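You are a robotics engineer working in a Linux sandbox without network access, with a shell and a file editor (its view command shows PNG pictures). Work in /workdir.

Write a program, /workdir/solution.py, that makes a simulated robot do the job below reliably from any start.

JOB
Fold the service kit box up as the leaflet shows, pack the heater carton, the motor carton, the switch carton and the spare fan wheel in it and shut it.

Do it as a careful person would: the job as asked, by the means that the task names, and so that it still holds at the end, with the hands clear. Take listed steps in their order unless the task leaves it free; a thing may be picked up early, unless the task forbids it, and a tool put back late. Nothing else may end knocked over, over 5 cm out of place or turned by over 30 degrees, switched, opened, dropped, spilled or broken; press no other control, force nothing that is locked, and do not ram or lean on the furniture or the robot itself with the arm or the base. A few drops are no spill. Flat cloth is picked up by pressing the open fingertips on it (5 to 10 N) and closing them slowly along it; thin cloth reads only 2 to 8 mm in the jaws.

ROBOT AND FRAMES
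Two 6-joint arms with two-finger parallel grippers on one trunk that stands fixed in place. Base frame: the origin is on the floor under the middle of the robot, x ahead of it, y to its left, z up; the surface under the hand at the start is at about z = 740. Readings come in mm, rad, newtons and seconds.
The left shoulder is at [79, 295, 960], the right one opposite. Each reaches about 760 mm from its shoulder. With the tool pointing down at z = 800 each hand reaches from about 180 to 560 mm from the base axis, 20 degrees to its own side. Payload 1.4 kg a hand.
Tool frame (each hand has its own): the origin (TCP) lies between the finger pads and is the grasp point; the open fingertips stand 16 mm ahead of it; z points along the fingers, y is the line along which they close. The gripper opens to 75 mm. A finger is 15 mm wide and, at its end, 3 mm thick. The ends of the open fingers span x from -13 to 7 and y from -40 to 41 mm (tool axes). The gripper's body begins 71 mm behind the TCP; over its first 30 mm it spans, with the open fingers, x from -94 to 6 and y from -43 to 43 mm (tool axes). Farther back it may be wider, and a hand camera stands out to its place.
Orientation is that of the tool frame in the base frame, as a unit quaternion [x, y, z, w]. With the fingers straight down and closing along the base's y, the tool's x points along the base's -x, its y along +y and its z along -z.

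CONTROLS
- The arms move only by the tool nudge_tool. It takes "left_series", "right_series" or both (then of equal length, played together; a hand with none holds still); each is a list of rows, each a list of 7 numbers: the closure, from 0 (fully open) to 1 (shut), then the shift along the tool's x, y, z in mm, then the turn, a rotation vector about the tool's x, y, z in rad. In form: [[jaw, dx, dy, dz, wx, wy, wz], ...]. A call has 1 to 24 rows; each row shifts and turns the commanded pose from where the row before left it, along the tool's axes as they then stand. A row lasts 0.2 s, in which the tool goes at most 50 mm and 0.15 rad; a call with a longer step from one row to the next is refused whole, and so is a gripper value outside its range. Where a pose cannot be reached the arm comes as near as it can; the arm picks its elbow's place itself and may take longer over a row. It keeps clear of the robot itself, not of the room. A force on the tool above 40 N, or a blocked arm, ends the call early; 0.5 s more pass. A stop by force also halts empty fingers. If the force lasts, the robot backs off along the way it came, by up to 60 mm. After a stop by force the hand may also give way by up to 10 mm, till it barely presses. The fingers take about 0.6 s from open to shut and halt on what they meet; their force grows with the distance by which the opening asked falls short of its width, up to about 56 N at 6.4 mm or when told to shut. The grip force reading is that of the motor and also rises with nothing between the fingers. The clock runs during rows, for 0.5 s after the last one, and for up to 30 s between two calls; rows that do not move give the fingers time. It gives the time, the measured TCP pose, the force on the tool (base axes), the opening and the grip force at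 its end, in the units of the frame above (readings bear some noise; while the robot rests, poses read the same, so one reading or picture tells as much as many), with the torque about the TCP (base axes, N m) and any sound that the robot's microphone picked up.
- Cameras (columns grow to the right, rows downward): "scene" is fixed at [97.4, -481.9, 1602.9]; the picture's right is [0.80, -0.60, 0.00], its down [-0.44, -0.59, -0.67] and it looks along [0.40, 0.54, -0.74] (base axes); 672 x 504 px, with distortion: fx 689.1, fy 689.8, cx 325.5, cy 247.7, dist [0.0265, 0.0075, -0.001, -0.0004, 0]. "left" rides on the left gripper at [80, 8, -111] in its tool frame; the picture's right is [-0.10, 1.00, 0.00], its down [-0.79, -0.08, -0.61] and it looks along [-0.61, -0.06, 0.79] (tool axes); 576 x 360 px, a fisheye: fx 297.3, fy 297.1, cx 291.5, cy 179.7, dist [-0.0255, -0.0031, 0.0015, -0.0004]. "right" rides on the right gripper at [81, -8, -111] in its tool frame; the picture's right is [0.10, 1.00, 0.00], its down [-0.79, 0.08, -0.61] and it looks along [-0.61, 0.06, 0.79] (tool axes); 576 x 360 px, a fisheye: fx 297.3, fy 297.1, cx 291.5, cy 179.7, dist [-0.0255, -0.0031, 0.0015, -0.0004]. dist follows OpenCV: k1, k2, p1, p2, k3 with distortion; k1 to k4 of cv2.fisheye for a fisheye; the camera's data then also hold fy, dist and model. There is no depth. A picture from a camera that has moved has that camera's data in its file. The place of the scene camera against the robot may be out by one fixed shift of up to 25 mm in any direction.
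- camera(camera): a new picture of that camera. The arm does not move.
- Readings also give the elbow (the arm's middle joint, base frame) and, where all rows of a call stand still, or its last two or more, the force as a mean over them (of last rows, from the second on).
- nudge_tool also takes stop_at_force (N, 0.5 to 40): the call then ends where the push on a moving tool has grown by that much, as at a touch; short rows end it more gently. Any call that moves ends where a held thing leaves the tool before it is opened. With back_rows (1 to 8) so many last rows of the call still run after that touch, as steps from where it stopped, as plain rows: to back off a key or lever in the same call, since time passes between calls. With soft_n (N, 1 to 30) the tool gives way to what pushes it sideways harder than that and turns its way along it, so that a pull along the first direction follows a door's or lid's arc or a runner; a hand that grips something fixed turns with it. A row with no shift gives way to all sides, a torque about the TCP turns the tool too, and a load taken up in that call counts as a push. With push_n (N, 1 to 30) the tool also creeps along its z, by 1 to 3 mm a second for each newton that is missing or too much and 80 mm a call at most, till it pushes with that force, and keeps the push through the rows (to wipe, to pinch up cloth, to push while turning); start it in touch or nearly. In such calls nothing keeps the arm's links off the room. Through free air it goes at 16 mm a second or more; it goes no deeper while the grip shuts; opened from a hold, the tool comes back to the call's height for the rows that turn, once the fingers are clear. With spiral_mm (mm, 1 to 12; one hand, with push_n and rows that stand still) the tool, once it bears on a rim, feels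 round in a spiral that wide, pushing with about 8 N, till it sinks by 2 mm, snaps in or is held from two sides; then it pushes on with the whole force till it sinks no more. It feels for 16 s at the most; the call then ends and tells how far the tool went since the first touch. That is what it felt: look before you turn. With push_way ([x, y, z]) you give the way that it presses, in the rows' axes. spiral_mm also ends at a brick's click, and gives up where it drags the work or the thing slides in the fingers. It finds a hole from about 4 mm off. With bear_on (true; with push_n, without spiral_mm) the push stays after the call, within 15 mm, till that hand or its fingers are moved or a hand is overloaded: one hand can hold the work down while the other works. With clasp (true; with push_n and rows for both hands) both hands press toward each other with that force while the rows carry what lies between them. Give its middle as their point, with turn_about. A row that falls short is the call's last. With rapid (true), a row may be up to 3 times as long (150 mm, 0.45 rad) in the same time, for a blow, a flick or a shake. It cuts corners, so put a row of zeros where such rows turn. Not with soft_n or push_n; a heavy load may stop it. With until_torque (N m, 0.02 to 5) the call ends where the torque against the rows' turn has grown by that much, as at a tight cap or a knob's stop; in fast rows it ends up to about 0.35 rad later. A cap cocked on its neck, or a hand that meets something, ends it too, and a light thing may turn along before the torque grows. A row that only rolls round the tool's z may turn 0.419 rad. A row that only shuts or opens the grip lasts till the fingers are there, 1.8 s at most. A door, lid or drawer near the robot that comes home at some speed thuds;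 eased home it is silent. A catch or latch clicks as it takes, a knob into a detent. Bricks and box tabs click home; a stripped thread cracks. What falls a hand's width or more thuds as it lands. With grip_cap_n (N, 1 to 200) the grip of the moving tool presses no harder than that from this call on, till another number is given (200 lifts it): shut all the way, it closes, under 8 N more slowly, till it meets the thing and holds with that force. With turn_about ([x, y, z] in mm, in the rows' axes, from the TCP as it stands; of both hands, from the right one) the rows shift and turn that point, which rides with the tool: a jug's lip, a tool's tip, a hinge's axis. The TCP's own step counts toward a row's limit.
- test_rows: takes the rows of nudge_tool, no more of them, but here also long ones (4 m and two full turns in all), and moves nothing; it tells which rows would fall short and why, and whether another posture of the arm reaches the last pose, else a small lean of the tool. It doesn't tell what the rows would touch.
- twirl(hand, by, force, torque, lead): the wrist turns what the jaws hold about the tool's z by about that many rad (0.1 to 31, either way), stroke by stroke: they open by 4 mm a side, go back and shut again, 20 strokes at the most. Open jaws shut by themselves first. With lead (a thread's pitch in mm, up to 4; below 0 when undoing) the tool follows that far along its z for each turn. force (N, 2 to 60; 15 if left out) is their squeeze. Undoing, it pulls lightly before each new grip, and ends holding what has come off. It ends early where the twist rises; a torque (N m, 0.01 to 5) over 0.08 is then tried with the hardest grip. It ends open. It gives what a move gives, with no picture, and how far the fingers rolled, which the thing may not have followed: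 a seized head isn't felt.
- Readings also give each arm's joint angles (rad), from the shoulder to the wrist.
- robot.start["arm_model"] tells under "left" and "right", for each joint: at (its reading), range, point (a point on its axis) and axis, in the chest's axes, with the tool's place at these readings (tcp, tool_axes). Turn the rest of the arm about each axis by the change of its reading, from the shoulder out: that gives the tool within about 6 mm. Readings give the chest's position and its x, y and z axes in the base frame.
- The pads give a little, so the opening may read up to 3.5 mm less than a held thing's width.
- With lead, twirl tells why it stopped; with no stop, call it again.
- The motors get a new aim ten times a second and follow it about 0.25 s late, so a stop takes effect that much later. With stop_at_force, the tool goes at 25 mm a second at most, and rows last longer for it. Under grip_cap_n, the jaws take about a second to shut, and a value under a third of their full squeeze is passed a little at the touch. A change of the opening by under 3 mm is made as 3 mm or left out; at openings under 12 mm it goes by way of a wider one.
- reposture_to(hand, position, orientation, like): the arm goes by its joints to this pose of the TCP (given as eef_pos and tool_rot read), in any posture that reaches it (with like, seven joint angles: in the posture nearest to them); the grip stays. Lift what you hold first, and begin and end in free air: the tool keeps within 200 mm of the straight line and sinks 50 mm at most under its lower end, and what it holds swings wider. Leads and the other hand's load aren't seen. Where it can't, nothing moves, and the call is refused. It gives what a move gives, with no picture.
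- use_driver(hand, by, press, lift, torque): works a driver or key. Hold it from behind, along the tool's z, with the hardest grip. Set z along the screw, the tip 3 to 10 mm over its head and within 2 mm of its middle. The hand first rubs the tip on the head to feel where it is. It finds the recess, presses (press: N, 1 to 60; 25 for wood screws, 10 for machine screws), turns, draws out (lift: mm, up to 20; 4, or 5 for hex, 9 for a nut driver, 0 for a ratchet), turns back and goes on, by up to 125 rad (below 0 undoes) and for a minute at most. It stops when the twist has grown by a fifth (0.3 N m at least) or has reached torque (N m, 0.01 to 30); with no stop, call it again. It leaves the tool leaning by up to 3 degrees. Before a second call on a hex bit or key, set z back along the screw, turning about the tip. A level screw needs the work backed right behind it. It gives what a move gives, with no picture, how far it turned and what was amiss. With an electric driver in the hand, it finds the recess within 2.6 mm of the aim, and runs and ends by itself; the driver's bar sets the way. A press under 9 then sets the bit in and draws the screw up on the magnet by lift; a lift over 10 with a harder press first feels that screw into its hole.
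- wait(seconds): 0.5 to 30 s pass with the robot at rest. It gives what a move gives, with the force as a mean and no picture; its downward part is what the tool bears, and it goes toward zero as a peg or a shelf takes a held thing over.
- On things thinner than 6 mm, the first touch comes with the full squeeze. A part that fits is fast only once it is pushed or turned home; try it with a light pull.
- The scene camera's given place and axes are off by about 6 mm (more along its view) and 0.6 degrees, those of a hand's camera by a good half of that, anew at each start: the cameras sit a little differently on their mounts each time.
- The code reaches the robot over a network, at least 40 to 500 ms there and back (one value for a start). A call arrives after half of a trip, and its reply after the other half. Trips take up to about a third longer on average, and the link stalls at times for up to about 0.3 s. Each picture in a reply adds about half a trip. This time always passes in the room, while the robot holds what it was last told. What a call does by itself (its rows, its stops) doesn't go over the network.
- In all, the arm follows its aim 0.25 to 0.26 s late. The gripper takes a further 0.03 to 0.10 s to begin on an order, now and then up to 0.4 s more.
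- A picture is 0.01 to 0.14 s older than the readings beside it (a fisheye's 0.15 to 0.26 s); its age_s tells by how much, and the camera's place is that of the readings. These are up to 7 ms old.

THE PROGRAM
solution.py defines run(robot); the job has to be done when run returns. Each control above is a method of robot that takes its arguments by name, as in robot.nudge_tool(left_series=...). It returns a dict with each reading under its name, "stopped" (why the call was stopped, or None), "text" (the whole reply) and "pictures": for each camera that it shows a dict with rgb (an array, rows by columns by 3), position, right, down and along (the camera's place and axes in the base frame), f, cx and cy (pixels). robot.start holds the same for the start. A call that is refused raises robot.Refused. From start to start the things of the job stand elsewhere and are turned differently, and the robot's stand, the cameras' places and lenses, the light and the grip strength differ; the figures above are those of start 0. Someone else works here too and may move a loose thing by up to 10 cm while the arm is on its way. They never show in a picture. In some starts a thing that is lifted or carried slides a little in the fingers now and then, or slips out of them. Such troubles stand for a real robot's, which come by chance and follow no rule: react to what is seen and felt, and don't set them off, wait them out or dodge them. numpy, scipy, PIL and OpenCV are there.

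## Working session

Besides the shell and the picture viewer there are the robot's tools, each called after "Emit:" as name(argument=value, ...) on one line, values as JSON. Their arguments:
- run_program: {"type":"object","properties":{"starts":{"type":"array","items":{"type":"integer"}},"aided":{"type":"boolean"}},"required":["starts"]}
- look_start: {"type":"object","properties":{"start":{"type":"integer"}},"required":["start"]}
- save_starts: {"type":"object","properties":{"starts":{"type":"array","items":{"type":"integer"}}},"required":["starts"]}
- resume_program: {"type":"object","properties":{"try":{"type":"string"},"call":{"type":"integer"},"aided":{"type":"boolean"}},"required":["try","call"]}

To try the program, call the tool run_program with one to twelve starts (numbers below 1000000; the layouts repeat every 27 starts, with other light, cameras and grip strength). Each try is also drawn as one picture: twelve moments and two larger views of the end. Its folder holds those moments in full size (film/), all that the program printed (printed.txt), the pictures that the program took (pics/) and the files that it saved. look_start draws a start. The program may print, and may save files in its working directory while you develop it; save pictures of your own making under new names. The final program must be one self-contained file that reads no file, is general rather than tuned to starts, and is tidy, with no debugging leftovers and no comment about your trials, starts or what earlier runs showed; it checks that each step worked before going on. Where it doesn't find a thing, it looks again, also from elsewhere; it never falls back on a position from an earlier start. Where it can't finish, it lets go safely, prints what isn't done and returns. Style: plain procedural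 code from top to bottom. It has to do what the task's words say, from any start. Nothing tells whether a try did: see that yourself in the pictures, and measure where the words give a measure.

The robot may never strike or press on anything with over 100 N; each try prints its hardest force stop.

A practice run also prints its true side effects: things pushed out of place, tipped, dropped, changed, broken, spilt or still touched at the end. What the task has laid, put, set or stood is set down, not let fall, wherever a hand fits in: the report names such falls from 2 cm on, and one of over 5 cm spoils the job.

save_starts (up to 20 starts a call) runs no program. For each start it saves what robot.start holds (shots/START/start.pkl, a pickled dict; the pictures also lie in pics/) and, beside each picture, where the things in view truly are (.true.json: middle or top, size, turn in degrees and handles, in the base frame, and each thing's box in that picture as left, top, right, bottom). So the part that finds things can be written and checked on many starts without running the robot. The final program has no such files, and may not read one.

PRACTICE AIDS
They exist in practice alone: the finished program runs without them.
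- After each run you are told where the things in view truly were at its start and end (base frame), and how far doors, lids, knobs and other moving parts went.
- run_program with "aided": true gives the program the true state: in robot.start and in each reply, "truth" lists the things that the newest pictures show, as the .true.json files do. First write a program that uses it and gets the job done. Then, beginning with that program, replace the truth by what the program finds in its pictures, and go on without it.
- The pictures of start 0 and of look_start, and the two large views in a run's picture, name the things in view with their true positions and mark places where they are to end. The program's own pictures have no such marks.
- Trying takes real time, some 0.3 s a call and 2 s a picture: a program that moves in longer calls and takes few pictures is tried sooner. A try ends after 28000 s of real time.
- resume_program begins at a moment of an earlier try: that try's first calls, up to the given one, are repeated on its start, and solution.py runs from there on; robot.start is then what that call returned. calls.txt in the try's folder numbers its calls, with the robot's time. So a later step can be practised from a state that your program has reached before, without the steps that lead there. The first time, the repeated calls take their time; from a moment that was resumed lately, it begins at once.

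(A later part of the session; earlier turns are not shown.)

```bash
cd /workdir; ls dev runs | head -100
```

```text
dev:
box.py
cam.py
crop.py
e1.py
e2.py
e_scoop1.py
geo.py
kin.py
lg.sh
lib.py
mk.sh
mot.py
off.py
ops.py
p2.py
p3.py
p4.py
p5.py
p6.py
plan.py
sheet.py
t1.py
t2.py
t3.py
t4.py
t5.py
vis0.py

runs:
003_start0
004_start5
005_start5
006_start1
007_start1
008_start5
009_start5
010_start0
011_start0
012_start0
013_start0
014_start5
015_start26
016_start5
017_start5
018_start5
019_start5
020_start5
021_start5
022_start5
023_start5
024_start5
025_start5
026_start5
027_start5
028_start5
029_start5
030_start5
031_start5
032_start5
033_start5
034_start5
035_start5
036_start5
```

```bash
cd /workdir/dev; wc -l *.py; cat mk.sh; cat lg.sh; cat kin.py; cat cam.py; cat box.py
```

```text
   19 box.py
   36 cam.py
    7 crop.py
   11 e1.py
   20 e2.py
   20 e_scoop1.py
   59 geo.py
   38 kin.py
  138 lib.py
   83 mot.py
    6 off.py
   79 ops.py
   33 p2.py
    8 p3.py
   28 p4.py
   38 p5.py
    5 p6.py
   57 plan.py
   18 sheet.py
   49 t1.py
   17 t2.py
   51 t3.py
   19 t4.py
   11 t5.py
   69 vis0.py
  919 total
#!/bin/bash
# mk.sh exp.py [RUN state]  : builds solution.py; with RUN and state name embeds that state for resume_program
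cd /workdir; cat dev/kin.py dev/cam.py dev/box.py dev/vis0.py dev/lib.py dev/geo.py dev/ops.py > solution.py
if [ -n "$2" ]; then python3 - $2 $3 >> solution.py <<'P'
import sys,glob,pickle
d=glob.glob(f'runs/{int(sys.argv[1]):03d}_*')[0]; b=open(f'{d}/state_{sys.argv[2]}.pkl','rb').read(); print('STATE=',repr(b)); print(d[5:],'call',pickle.loads(b)['n'],file=sys.stderr)
P
else echo "STATE=None" >> solution.py; fi
cat $1 >> solution.py; python3 -c "import ast;ast.parse(open('solution.py').read())"
#!/bin/bash
cat /workdir/runs/$(ls /workdir/runs | tail -1)/log.txt | grep -v -e ' near ' -e ' home ' | awk '{ if ($2 ~ /^[lr]:/) {sub(/.*\|/,"        |"); if (length($0)>12) print} else print }'
import numpy as np
from scipy.spatial.transform import Rotation as Ro
SIDE={'left':1,'right':-1}
LO=np.array([-2.58,-1.536,0.035,-1.536,-1.536,-2.059]); HI=np.array([2.58,2.059,3.054,1.536,1.536,2.059])
def unit(v):
    v=np.asarray(v,float); return v/np.linalg.norm(v)
def ik(hand,p,R):
    """joint angles (left-arm signs), reach reserve, and joint places"""
    base=np.array([60.,300.*SIDE[hand],960.])
    w=p-166.2*R[:,2]-44.4*R[:,0]-base
    yaw=np.arctan2(w[1],w[0]); e=np.array([np.cos(yaw),np.sin(yaw),0]); a=np.array([-e[1],e[0],0]); up=np.array([0,0,1.])
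    z=R[:,2]; j5=np.arcsin(np.clip(z@a,-1,1)); s=np.arctan2(z@e,z[2])%(2*np.pi)
    d=np.sin(s)*e+np.cos(s)*up
    x0=np.cross(a,d)
    j6=np.arctan2(R[:,0]@np.cross(z,x0),R[:,0]@x0)
    k=w-74*d-20*e; r,h=k@e,k[2]; L=np.hypot(r,h)
    c=np.clip((L*L-264**2-252.3**2)/(2*264*252.3),-1,1); b=np.arccos(c)
    j2=np.arctan2(r,h)-np.arctan2(252.3*np.sin(b),264+252.3*c); j3=b+0.2402
    q=np.array([-yaw,j2,j3,s-j2-j3,j5,-j6])
    sh=base+20*e
    return q,516.3-L,[sh,sh+264*(np.sin(j2)*e+np.cos(j2)*up),base+w-74*d,base+w]
def margin(hand,p,R):
    q,res,_=ik(hand,p,R)
    return min(np.min(q-LO),np.min(HI-q),res/100)
def frame(z,x):
    z=unit(z); x=np.asarray(x,float); x=unit(x-z*(x@z)); return np.array([x,np.cross(z,x),z]).T
def rot(axis,deg): return Ro.from_rotvec(unit(axis)*np.radians(deg)).as_matrix()
def fk(hand,q):
    """tool pose, and the axes and points of the joints"""
    base=np.array([60.,300.*SIDE[hand],960.]); up=np.array([0,0,1.])
    e=np.array([np.cos(q[0]),-np.sin(q[0]),0]); a=np.array([-e[1],e[0],0])
    dr=lambda t:np.sin(t)*e+np.cos(t)*up
    p2=base+20*e; p3=p2+264*dr(q[1]); p4=p3+252.3*dr(q[1]+q[2]-0.2402); d=dr(q[1]+q[2]+q[3]); w=p4+74*d
    x0=np.cross(a,d); z=d*np.cos(q[4])+a*np.sin(q[4]); x=x0*np.cos(q[5])-np.cross(z,x0)*np.sin(q[5])
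    R=np.array([x,np.cross(z,x),z]).T
    return w+166.2*z+44.4*x,R,np.array([-up,a,a,a,-x0,-z]),np.array([base,p2,p3,p4,w,w])
def jac(hand,q,p):
    _,_,ax,pt=fk(hand,q); return np.vstack([np.cross(ax,(p-pt)/1000).T,ax.T])
import numpy as np, cv2, json, pickle
def load(path):
    c=json.load(open(path[:-4]+'.json')); c['rgb']=cv2.imread(path)[:,:,::-1].copy()
    for k in ('position','right','down','along','dist'): c[k]=np.array(c[k],float)
    return c
def cam_R(c):
    R=np.array([c['right'],c['down'],c['along']],float).T
    u,_,v=np.linalg.svd(R); return u@v
def lens(c,q):
    d=c['dist']
    if c['model']=='fisheye':
        r=np.hypot(q[...,0],q[...,1])+1e-9; t=np.arctan2(r,q[...,2]); t2=t*t
        s=t*(1+t2*(d[0]+t2*(d[1]+t2*(d[2]+t2*d[3]))))/r
        x,y=q[...,0]*s,q[...,1]*s
    else:
        z=np.maximum(q[...,2],1e-3); a,b=q[...,0]/z,q[...,1]/z; r2=a*a+b*b
        k=1+r2*(d[0]+r2*(d[1]+r2*d[4]))
        x=a*k+2*d[2]*a*b+d[3]*(r2+2*a*a); y=b*k+d[2]*(r2+2*b*b)+2*d[3]*a*b
    return np.stack([c['cx']+c['f']*x,c['cy']+c['fy']*y],-1)
def project(c,P): return lens(c,(np.asarray(P,float)-c['position'])@cam_R(c))
def rays_cam(c,uv):
    uv=np.asarray(uv,float).reshape(-1,1,2); K=np.array([[c['f'],0,c['cx']],[0,c['fy'],c['cy']],[0,0,1]])
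    if c['model']=='fisheye':
        x=(uv[:,0,0]-c['cx'])/c['f']; y=(uv[:,0,1]-c['cy'])/c['fy']; td=np.hypot(x,y)+1e-9; t=td.copy(); d=c['dist']
        for _ in range(8):
            t2=t*t; t=td/(1+t2*(d[0]+t2*(d[1]+t2*(d[2]+t2*d[3]))))
        return np.stack([x/td*np.sin(t),y/td*np.sin(t),np.cos(t)],-1)
    n=cv2.undistortPoints(uv,K,c['dist'])[:,0]; q=np.c_[n,np.ones(len(n))]; return q/np.linalg.norm(q,axis=1)[:,None]
def on_plane(c,uv,z):
    d=rays_cam(c,uv)@cam_R(c).T; return c['position']+d*((z-c['position'][2])/d[:,2])[:,None]
def rectify(c,o,yaw,xr,yr,s=3,z=743):
    X,Y=np.meshgrid(np.arange(xr[0],xr[1],1/s),np.arange(yr[1],yr[0],-1/s))
    a=np.radians(yaw); P=np.stack([o[0]+np.cos(a)*X-np.sin(a)*Y,o[1]+np.sin(a)*X+np.cos(a)*Y,X*0+z],-1)
    uv=project(c,P).astype(np.float32)
    return cv2.remap(c['rgb'],uv[...,0],uv[...,1],cv2.INTER_CUBIC)
def save(p,im): cv2.imwrite(p,np.ascontiguousarray(im[:,:,::-1]))
import numpy as np, cv2
from scipy.spatial.transform import Rotation as Ro
TH=3.0
def mirror(half): return half+[(-x,y) for x,y in half[::-1]]
# name: (parent, hinge point, hinge axis, outline in the flat blank)
PANELS={'floor':(None,None,None,mirror([(86.5,-69),(86.5,69)])),
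 'front':('floor',(0,-69),(-1,0),mirror([(86.5,-118),(86.5,-69)])),
 'top':('front',(0,-118),(-1,0),mirror([(82.5,-125),(82.5,-118)])),
 'inner':('top',(0,-125),(-1,0),mirror([(30,-170),(31.5,-173),(62.5,-173),(64,-170),(80,-170),(82,-125)])),
 'back':('floor',(0,69),(1,0),mirror([(85.5,69),(85.5,118)])),
 'lid':('back',(0,118),(1,0),mirror([(82,118),(82,246)])),
 'flap':('lid',(0,246),(1,0),mirror([(77,246),(65.5,286)]))}
for s,n in ((1,'R'),(-1,'L')):
    m=lambda pts:[(s*x,y) for x,y in pts][::s]
    PANELS['side'+n]=('floor',(s*86.5,0),(0,-s),m([(86.5,-65.5),(135,-65.5),(135,65.5),(86.5,65.5)]))
    PANELS['fear'+n]=('side'+n,(0,-65.5),(-1,0),m([(88.5,-124),(123,-124),(133.5,-103),(133.5,-65.5),(88.5,-65.5)]))
    PANELS['bear'+n]=('side'+n,(0,65.5),(1,0),m([(88.5,65.5),(133.5,65.5),(133.5,101),(123,121),(88.5,121)]))
    PANELS['wing'+n]=('lid',(s*82,0),(0,-s),m([(82,124),(91,127),(101,135),(112,150),(122,169),(122,224),(82,239)]))
SLOTS=[[(s*x,y) for x,y in [(29,-62.5),(29,-58),(65,-58),(65,-62.5)]][::s] for s in (1,-1)]
```

View /workdir/v/leaf.png

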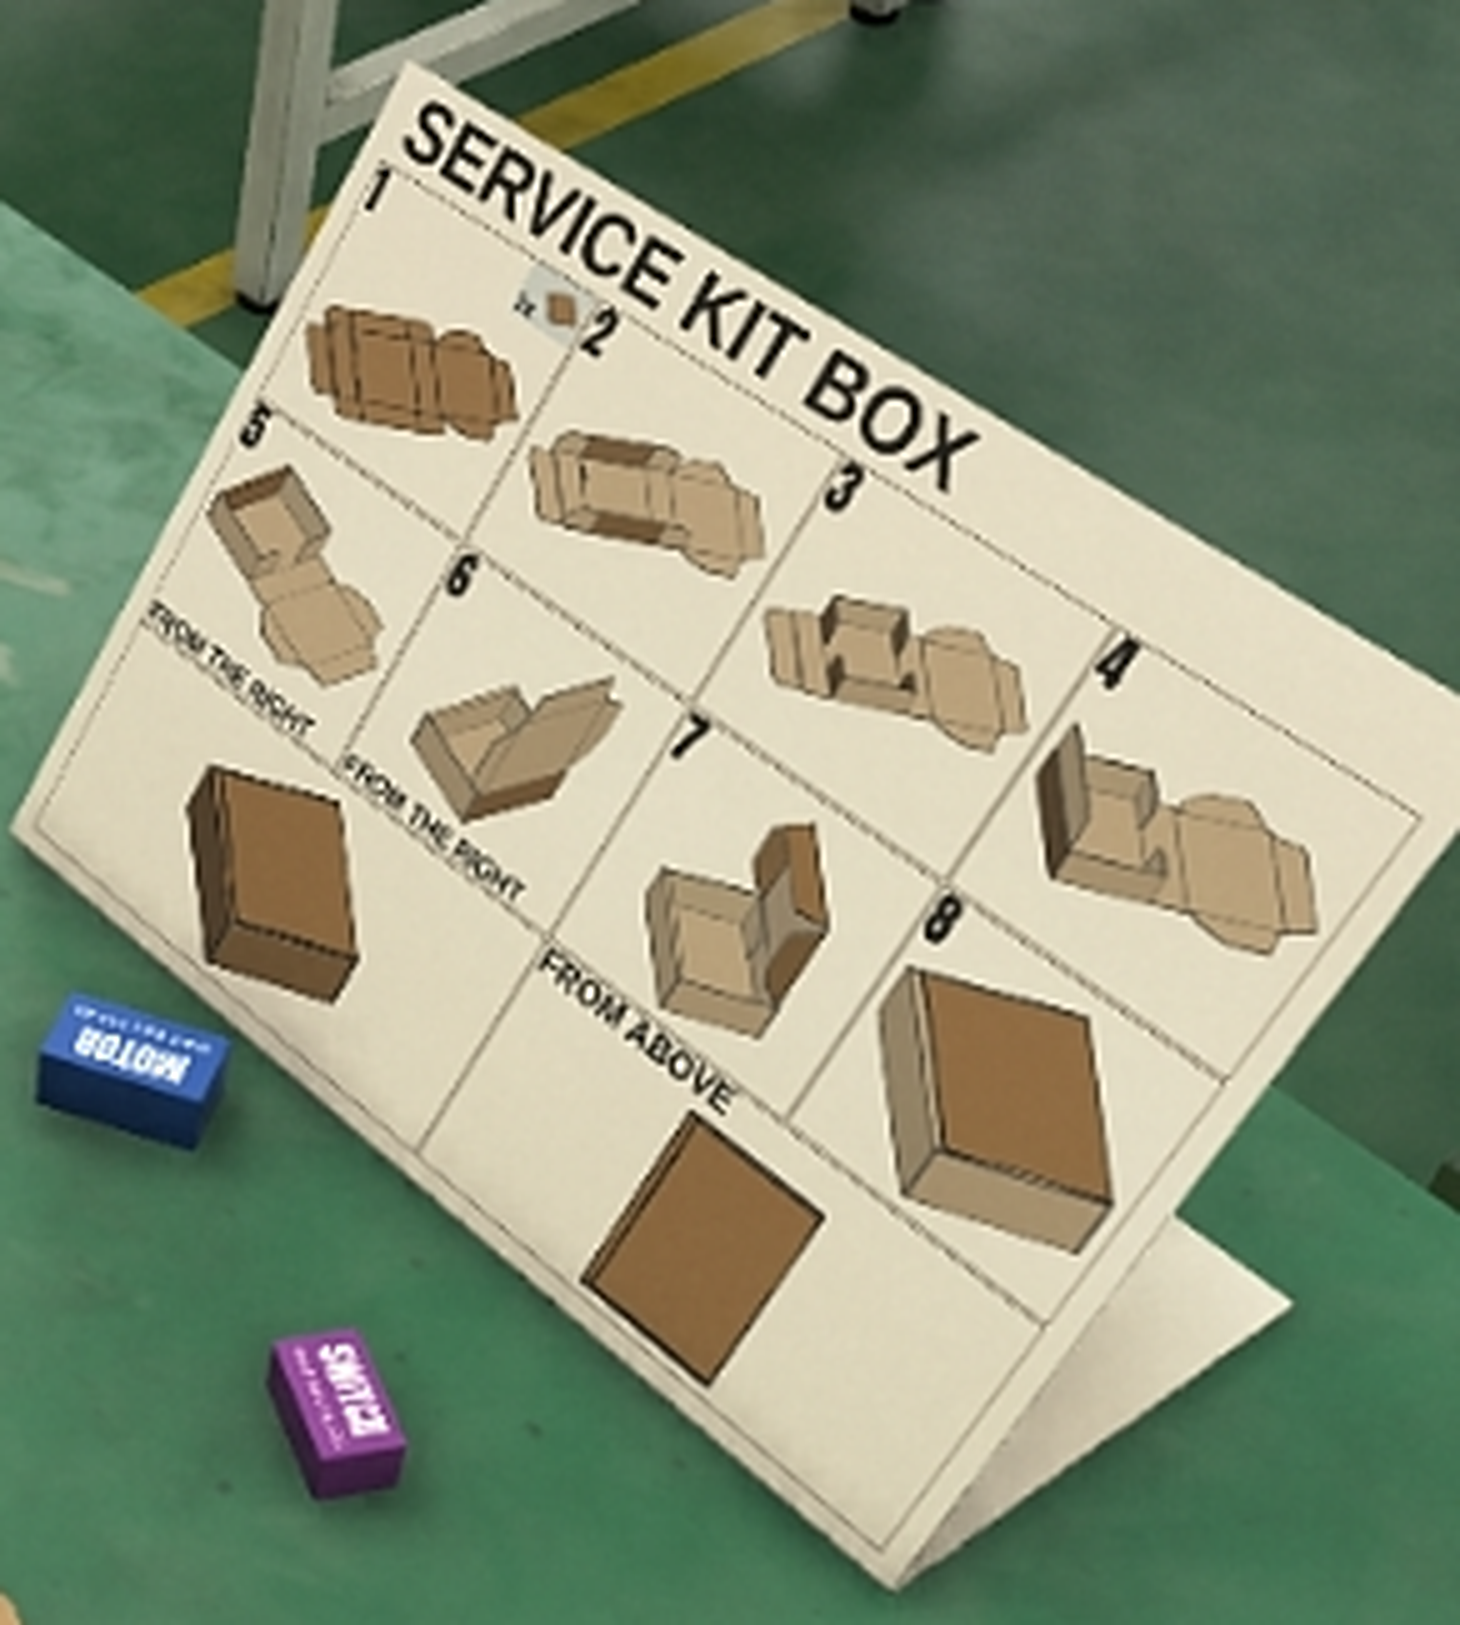

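```bash
cd /workdir/dev; cat vis0.py; cat lib.py
```

```text
from scipy.ndimage import map_coordinates, gaussian_filter
MOUNT={'left':(np.array([[-0.0974,0.9952,0.0003],[-0.787,-0.0769,-0.6121],[-0.6092,-0.0598,0.7907]]).T,np.array([80.3,7.9,-110.6])),
 'right':(np.array([[0.0975,0.9952,0.0004],[-0.7867,0.0773,-0.6125],[-0.6096,0.0595,0.7905]]).T,np.array([80.5,-7.8,-111.6]))}
def finger_model():
    Z=np.array([15.,14,12,10,8,6,4,2,0,-3,-6,-10,-14,-18,-22,-26,-30,-35,-40,-45])
    T=np.array([2.4,2.6,3.0,3.3,3.7,4.0,4.4,4.7,5.1,5.6,6.2,6.9,8.4,10.1,11.8,13.4,15.1,17.2,19.3,21.3])
    T=(37.5+T)*(1+2.8/(148+(Z-16)*.79))-37.5
    ZF=np.array([10.,6,2,-2,-6,-10,-15,-20,-25,-30,-35,-40]); XF=np.array([-13.6,-16.9,-20.2,-22.7,-25.2,-27.7,-30.7,-34.0,-37.0,-40.1,-44.6,-48.1])+2.5
    P=[];Tn=[];N=[]
    for sg in (1,-1):
        for i,z in enumerate(Z): P.append([5,sg*(37.5+T[i]),z]); Tn.append([0,sg*np.gradient(T,Z)[i],1]); N.append([0,sg,0])
        for i,z in enumerate(ZF): P.append([XF[i],sg*37.5,z]); Tn.append([np.gradient(XF,ZF)[i],0,1]); N.append([-1,0,0])
        for k in (1.4,1.7,2.): P.append([5,sg*(37.5+k),16]); Tn.append([0,1,0]); N.append([0,0,1])
    return np.array(P),np.array(Tn),np.array(N)
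def calibrate(h,c):
    R0,p0=MOUNT[h]; R0=Ro.from_matrix(R0).as_matrix()
    P,Tn,N=finger_model(); im=c['rgb'].astype(np.float32); g=gaussian_filter(np.log(im.max(2)+10),0.6); lin=gaussian_filter(im.max(2),.5)
    f=lambda x,X:lens(c,(X-p0-x[3:])@(Ro.from_rotvec(x[:3]).as_matrix()@R0))
    def normals(x):
        u=f(x,P); t=f(x,P+Tn*.1)-u; n=np.c_[t[:,1],-t[:,0]]; n/=np.linalg.norm(n,axis=1)[:,None]; n*=np.sign(((f(x,P+N*.1)-u)*n).sum(1))[:,None]; return u,n
    best=-1e9; n=normals(np.zeros(6))[1]
    for a in np.arange(-12,12.1,1.5):
      for b in np.arange(-12,12.1,1.5):
        for d in (-6,0,6):
            y=np.r_[0,0,0,R0@[a,b,d]]; u=lens(c,(P-p0-y[3:])@R0); S=lambda q:map_coordinates(g,q.T[::-1],order=1)
            sc=np.clip(S(u+2.5*n)-S(u-2*n),-.5,.5).sum()
            if sc>best: best,x=sc,y
    for rg in (6,3,2):
        u,n=normals(x); s=np.arange(-rg,rg+.01,.1); smp=lambda d:map_coordinates(lin,[(u[:,1,None]+n[:,1,None]*(s+d)),(u[:,0,None]+n[:,0,None]*(s+d))],order=1)
        sc=smp(.75)-smp(-.75); k=sc.argmax(1); good=(sc.max(1)>12)&(k>0)&(k<len(s)-1); tg=u+n*s[k][:,None]
        for it in range(4):
            r=((f(x,P)-tg)*n).sum(1); J=np.array([(((f(x+e,P)-tg)*n).sum(1)-r)/e.sum() for e in np.diag([1e-4]*3+[1e-2]*3)]).T
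            w=good/(1+(r/(rg/4))**2)/.4**2; L=np.diag([1/.005**2]*3+[1/3.**2]*3)
            x=x-np.linalg.solve(J.T@(J*w[:,None])+L,J.T@(w*r)+L@x)
    return Ro.from_rotvec(x[:3]).as_matrix()@R0,p0+x[3:],(good&(abs(r)<1)).mean()
def outline(step=4,skip=()):
    P=[];N=[]
    polys=[np.array(v[3],np.float32) for v in PANELS.values()]
    for name,poly in list(zip(PANELS,polys))+[('slot',np.array(s,np.float32)) for s in SLOTS]:
        if name in skip: continue
        for a,b in zip(poly,np.roll(poly,-1,0)):
            L=np.linalg.norm(b-a)
            if L<8: continue
            n=np.array([b[1]-a[1],a[0]-b[0]])/L
            for t in (np.arange(int(L/step))+0.5)/int(L/step):
                p=a+(b-a)*t
                if name!='slot' and any(cv2.pointPolygonTest(q,tuple(map(float,p+n*d)),False)>=0 for q in polys for d in (1,4)): continue
                P.append([*p,3]);N.append([*n,0])
    return np.array(P,float),np.array(N,float)
def flatfit(c,Rc,pc,PN,ranges=(25,12,6,3,3)):
    P0,N=PN
    im=c['rgb'].astype(np.float32); g=gaussian_filter(im[...,0],0.6); ok=gaussian_filter(im[...,0]-im[...,2]*1.15,1)
    for rg in ranges:
        P=P0.copy(); P[((pc-P)*N).sum(1)>0,2]=1.5
        f=lambda R,p,X:lens(c,(X-p)@R)
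        u=f(Rc,pc,P); t=f(Rc,pc,P+np.cross(N,[0,0,1]))-u; n=np.c_[t[:,1],-t[:,0]]; n/=np.linalg.norm(n,axis=1)[:,None]; n*=np.sign(((f(Rc,pc,P+N)-u)*n).sum(1))[:,None]
        s=np.arange(-rg,rg+.01,.25); smp=lambda I,d:map_coordinates(I,[(u[:,1,None]+n[:,1,None]*(s+d)),(u[:,0,None]+n[:,0,None]*(s+d))],order=1,cval=0)
        sc=(smp(g,-.75)-smp(g,.75))*(smp(ok,-2.5)>20)*(smp(g,2.5)>0)
        k=sc.argmax(1); d=s[k]; good=(sc.max(1)>20)&(k>0)&(k<len(s)-1)&(smp(im[...,1]-im[...,0],4)[np.arange(len(k)),k]>10)
        tg=u+n*d[:,None]
        for it in range(5):
            r=((f(Rc,pc,P)-tg)*n).sum(1); J=[]
            for j in range(6):
                e=np.zeros(6); e[j]=1e-3 if j<3 else 1e-1
                J.append((((f(Ro.from_rotvec(e[:3]).as_matrix()@Rc,pc+e[3:],P)-tg)*n).sum(1)-r)/e[j])
            J=np.array(J).T; w=good/(1+(r/(rg/4))**2)
            x=-np.linalg.solve(J.T@(J*w[:,None])+np.diag([100]*3+[.01]*3),J.T@(w*r)); Rc=Ro.from_rotvec(x[:3]).as_matrix()@Rc; pc=pc+x[3:]
    return Rc,pc,good,r
KP=np.array([80,80,80,10,10,10.])
import json, os
from scipy.optimize import least_squares
class S: pass
HANDS=('left','right'); UP=np.array([0,0,1.]); EX=np.array([1.,0,0]); EY=np.array([0,1.,0]); TABLE=740.
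def log(*a): print(*a,file=S.log); S.log.flush()
def keep(r):
    if r.get('truth') is not None: S.truth={t['name'].replace('service kit box ',''):t for t in r['truth']}
def read(h): return np.array(S.r[h+'_eef_pos'],float),Ro.from_quat(S.r[h+'_tool_rot']).as_matrix()
def true_of(h,q,cal):
    p,R=fk(h,q+cal[:6])[:2]; return p+cal[6:],R
def now(h): return true_of(h,ik(h,*read(h))[0],S.cal[h])
def joints(h,p,R): return ik(h,p-S.cal[h][6:],R)[0]-S.cal[h][:6]
def opening(h): return S.r[h+'_opening']
def short(n): return ''.join(w[0] for w in n.split())+(n[-2] if n.endswith('wall') else '')
def status(tag):
    b=S.truth.get('service kit box',{})
    ang=' '.join(f"{short(n)}={t['now']:.0f}" for n,t in S.truth.items() if 'now' in t and abs(t['now'])>0.6 and abs(t['now']-S.shown.get(n,0))>.6)
    S.shown.update({n:t['now'] for n,t in S.truth.items() if 'now' in t and abs(t['now']-S.shown.get(n,0))>.6})
    o,B=S.box
    hs=' '.join(f"{h[0]}:{np.round(B.T@(now(h)[0]+16*now(h)[1][:,2]-o)).astype(int).tolist()} e{np.round(B.T@(now(h)[0]-S.want[h][0])).astype(int).tolist()} F{np.round(B.T@S.r[h+'_force']).astype(int).tolist()} o{opening(h):.0f} g{S.r[h+'_finger_force']:.0f}" for h in S.show).replace(', ',',')
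    bx=f"{' '.join(str(int(x)) for x in b.get('centre',[]))} y{b.get('yaw',0):.0f} t{b.get('tilt')}"
    ex=[l for l in S.r['text'].split('\n') if not l.startswith(('time_s','left_','right_','chest','left joints allow','right joints allow','stopped in row','stops so far'))]
    log(f"#{S.n} {tag} {hs} | {bx if bx!=S.bx else ''} {ang}"+(f" STOP {S.r['stopped'][:160]}" if S.r['stopped'] else '')+''.join('\n      >> '+l for l in ex)); S.bx=bx
def call(name,**kw):
    r=getattr(S.robot,name)(**kw); S.n+=1; keep(r)
    if name not in('camera','test_rows'): S.r=r
    return r
def way(p,R,w=None,F=None,at=None): return (np.array(p,float),R,w,F,at)
def inbox(p,R,w=None,F=None,at=None):
    o,B=S.box; return way(o+B@p,B@R,w,None if F is None else B@F,None if at is None else o+B@at)
def command(h,t):
    p,R,w,F,at=t; q=joints(h,p,R)
    if F is not None:
        at=p+16*R[:,2] if at is None else at
        q=q+jac(h,q+S.cal[h][:6],at-S.cal[h][6:]).T@np.r_[F[:3],F[3:] if len(F)>3 else (0,0,0)]/KP
    return fk(h,q)[:2]
def move(tag='',step=25,turn=0.12,**kw):
    ways={h:kw.pop(h) for h in HANDS if h in kw}
    ways={h:([w] if isinstance(w,tuple) else w) for h,w in ways.items()}
    m=max(len(w) for w in ways.values()); rows={h:[] for h in ways}; poses={h:[] for h in ways}
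    cur={h:(*S.cmd[h],S.jaw[h]) for h in ways}
    for i in range(m):
        seg={}; n=1
        for h,w in ways.items():
            t=w[min(i,len(w)-1)]; p,R,j=cur[h]; S.want[h]=t
            t=(*command(h,t),j if t[2] is None else float(np.clip(1-t[2]/75,0,1)))
            v=Ro.from_matrix(R.T@t[1]).as_rotvec(); seg[h]=(t,v)
            n=max(n,int(np.ceil(np.linalg.norm(t[0]-p)/step-1e-6)),int(np.ceil(np.linalg.norm(v)/turn-1e-6)))
        for h,(t,v) in seg.items():
            p,R,j=cur[h]; Rk=R
            for k in range(1,n+1):
                rows[h].append([float(x) for x in (np.clip(j+(t[2]-j)*k/n,0,1),*(Rk.T@(t[0]-p)/n),*(v/n))]); Rk=R@Ro.from_rotvec(v*k/n).as_matrix()
                poses[h].append((p+(t[0]-p)*k/n,Rk))
            cur[h]=t
    for h in ways:
        mg=min(margin(h,*q) for q in poses[h])
        if mg<0.02: log('   MARGIN',tag,h,round(mg,2),np.round(ik(h,*min(poses[h],key=lambda q:margin(h,*q)))[0],2))
    N=len(next(iter(rows.values())))
    for a in range(0,N,24):
        r=call('nudge_tool',**{h+'_series':rows[h][a:a+24] for h in ways},**kw)
        for h in ways:
            e=min(a+24,N)-1; S.cmd[h]=poses[h][e]; S.jaw[h]=rows[h][e][0]
        if r['stopped'] or 'out of reach' in r['text']:
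            status(tag); dump(); raise RuntimeError('stopped')
    status(tag)
def swing(tag,step=40,**ways):
    out={}
    for h,t in ways.items():
        q0=joints(h,*S.want[h][:2]); q1=joints(h,*t[:2]); out[h]=[way(*true_of(h,q0+(q1-q0)*k/6,S.cal[h]),t[2]) for k in range(1,7)]
    move(tag,step=step,turn=.145,**out)
def wait(s=0.5,tag='wait'): call('wait',seconds=s); status(tag)
def pic(c): return call('camera',camera=c)['pictures'][c]
KEEP=('cal','mount','cmd','jaw','want','box','ang','n','shown','F','K','items')
def dump(name=None):
    pickle.dump({k:getattr(S,k,None) for k in KEEP},open(f'state_{name or S.n}.pkl','wb')); log('   DUMP',name,S.n)
def begin(robot,state=None):
    S.robot=robot; S.r=robot.start; S.log=open('log.txt','w'); S.n=0; S.truth={}; S.show=HANDS; S.shown={}; S.bx=''; keep(S.r)
    if state:
        for k,v in pickle.loads(state).items(): setattr(S,k,v)
        return
    S.cal={h:np.zeros(9) for h in HANDS}; S.cmd={h:read(h) for h in HANDS}; S.jaw={h:0. for h in HANDS}; S.want={h:way(*read(h)) for h in HANDS}; S.mount={}; S.ang={}
    for h in HANDS:
        R,p,q=calibrate(h,robot.start['pictures'][h]); S.mount[h]=(R,p); log(h,np.round(p-MOUNT[h][1],1),round(q,2))
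    b=S.truth['service kit box']; S.box=(np.array([*b['centre'][:2],TABLE]),rot(UP,b['yaw']))
def look(h,skip=(),ranges=(25,12,6,3,3)):
    c=pic(h); o,B=S.box; Rm,pm=S.mount[h]; p,R=now(h)
    Rc,pc,good,r=flatfit(c,B.T@R@Rm,B.T@(p+R@pm-o),outline(skip=skip),ranges)
    Rb=Rc@Rm.T; pb=pc-Rb@pm; B=R@Rb.T; S.box=(p-B@pb,B); w=opening(h)/2
    log('   look',h[0],good.sum(),round(np.median(abs(r[good])),2),'tips',*[np.round(pb+Rb@[0,s*w,16],1).tolist() for s in (1,-1)],'box',np.round(S.box[0],1),np.round(np.degrees(B[:2,2]),1),round(np.degrees(np.arctan2(B[1,0],B[0,0])),1))
    return pb,Rb
def home(h,w=75): return way([300,330*SIDE[h],930],frame(-UP,-EX),w)
def pointing(h,p,lean,side=0,roll=0):
    rad=unit([p[0]-60,p[1]-300*SIDE[h],0]); return frame(-UP+rad*np.tan(np.radians(lean))+np.cross(UP,rad)*np.tan(np.radians(side)),rot(UP,roll)@-rad)
def calibrate_arms():
    seen=[]; o0,B0=S.box
    swing('home',left=home('left'),right=home('right'))
    for h in HANDS:
        S.show=(h,); mid=o0+B0@[0,55,0]
        for lean,side,roll,z in ((10,0,0,150),(30,25,-60,100),(5,-25,60,100),(35,-10,20,70)):
            p=mid+[0,50*SIDE[h],z]; R=pointing(h,p,lean,side*SIDE[h],roll*SIDE[h])
            while margin(h,p,R)<.15: p=p-unit([p[0]-60,p[1]-300*SIDE[h],0])*10
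            swing('cal',**{h:way(p,R)}); seen.append((h,ik(h,*read(h))[0],*look(h)))
        swing('home',**{h:home(h)})
    def res(x):
        o=o0+[x[0],x[1],0]; B=Ro.from_rotvec(UP*x[2]).as_matrix()@B0; r=[x[3:]/np.tile([.02,.02,.02,.05,.05,.05,12,12,5],2)]
        for h,q,pb,Rb in seen:
            p,R=true_of(h,q,x[3:].reshape(2,9)[HANDS.index(h)]); r+=[(o+B@pb-p)/1.,Ro.from_matrix(B@Rb@R.T).as_rotvec()/.005]
        for h,cal in zip(HANDS,x[3:].reshape(2,9)):
            p,R=home(h)[:2]; r.append((true_of(h,ik(h,p,R)[0],cal)[0]-p)/5)
        return np.concatenate(r)
    s=least_squares(res,np.zeros(21),x_scale='jac'); x=s.x
    S.cal=dict(zip(HANDS,x[3:].reshape(2,9))); S.box=(o0+[x[0],x[1],0],Ro.from_rotvec(UP*x[2]).as_matrix()@B0)
    for h in HANDS: S.want[h]=way(*true_of(h,ik(h,*S.cmd[h])[0],S.cal[h])); log(h,np.round(np.degrees(S.cal[h][:6]),1),np.round(S.cal[h][6:],1))
    log('cal rms',round(np.sqrt(np.mean(s.fun[18:]**2)),2),np.round(x[:3],2))
def tip(p,R,w=None,F=None): return way(np.asarray(p,float)-16*R[:,2],R,w,F)
def tip_now(h): p,R=now(h); return p+16*R[:,2]
def drag(o1,yaw1):
    o,B=S.box; yaw0=np.degrees(np.arctan2(B[1,0],B[0,0])); d=(yaw1-yaw0+180)%360-180
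    spots={S.F:np.array([0,-45,3.]),S.K:np.array([0,165,3.])}; S.show=HANDS
    def spot(h,t,z=0):
        p=o+(o1-o)*t+rot(UP,yaw0+d*t+1e-9)@spots[h]; p[2]=TABLE+3+z; return p
    at=lambda h,p,P=0,shift=0:tip(p+shift,pointing(h,p,25),0,-UP*P)
    swing('over',**{h:at(h,spot(h,0,70)) for h in HANDS}); move('down',**{h:at(h,spot(h,0,14)) for h in HANDS})
    move('press',step=4,**{h:[at(h,spot(h,0,0)),at(h,spot(h,0,0),5)] for h in HANDS})
    for h in HANDS: spots[h]=rot(UP,-yaw0+1e-9)@(tip_now(h)-o)
    n=int(max(np.linalg.norm(o1-o),abs(d)*2)/20)+1
    move('drag',step=8,**{h:[at(h,spot(h,k/n),5) for k in range(1,n+1)] for h in HANDS}); shift={h:np.zeros(3) for h in HANDS}
    for i in range(4):
        e={h:(spot(h,1)-tip_now(h))*[1,1,0] for h in HANDS}
        if max(map(np.linalg.norm,e.values()))<4: break
        for h in HANDS: shift[h]+=e[h]
        move('more',step=6,**{h:at(h,spot(h,1),5,shift[h]) for h in HANDS})
    move('lift',step=8,**{h:[at(h,tip_now(h),5),at(h,tip_now(h)),at(h,tip_now(h)+UP*15)] for h in HANDS})
    move('up',**{h:at(h,tip_now(h)+UP*70) for h in HANDS})
    S.box=(o1,rot(UP,yaw1))
def hinge(name):
    _,pt,ax,poly=PANELS[name]; ax=np.array([*ax,0.]); out=np.cross(UP,ax)
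    return np.array([*pt,1.5]),ax,out,max(np.array([[*q,0] for q in poly])@out)-np.array([*pt,0])@out-3*(name=="inner")
```

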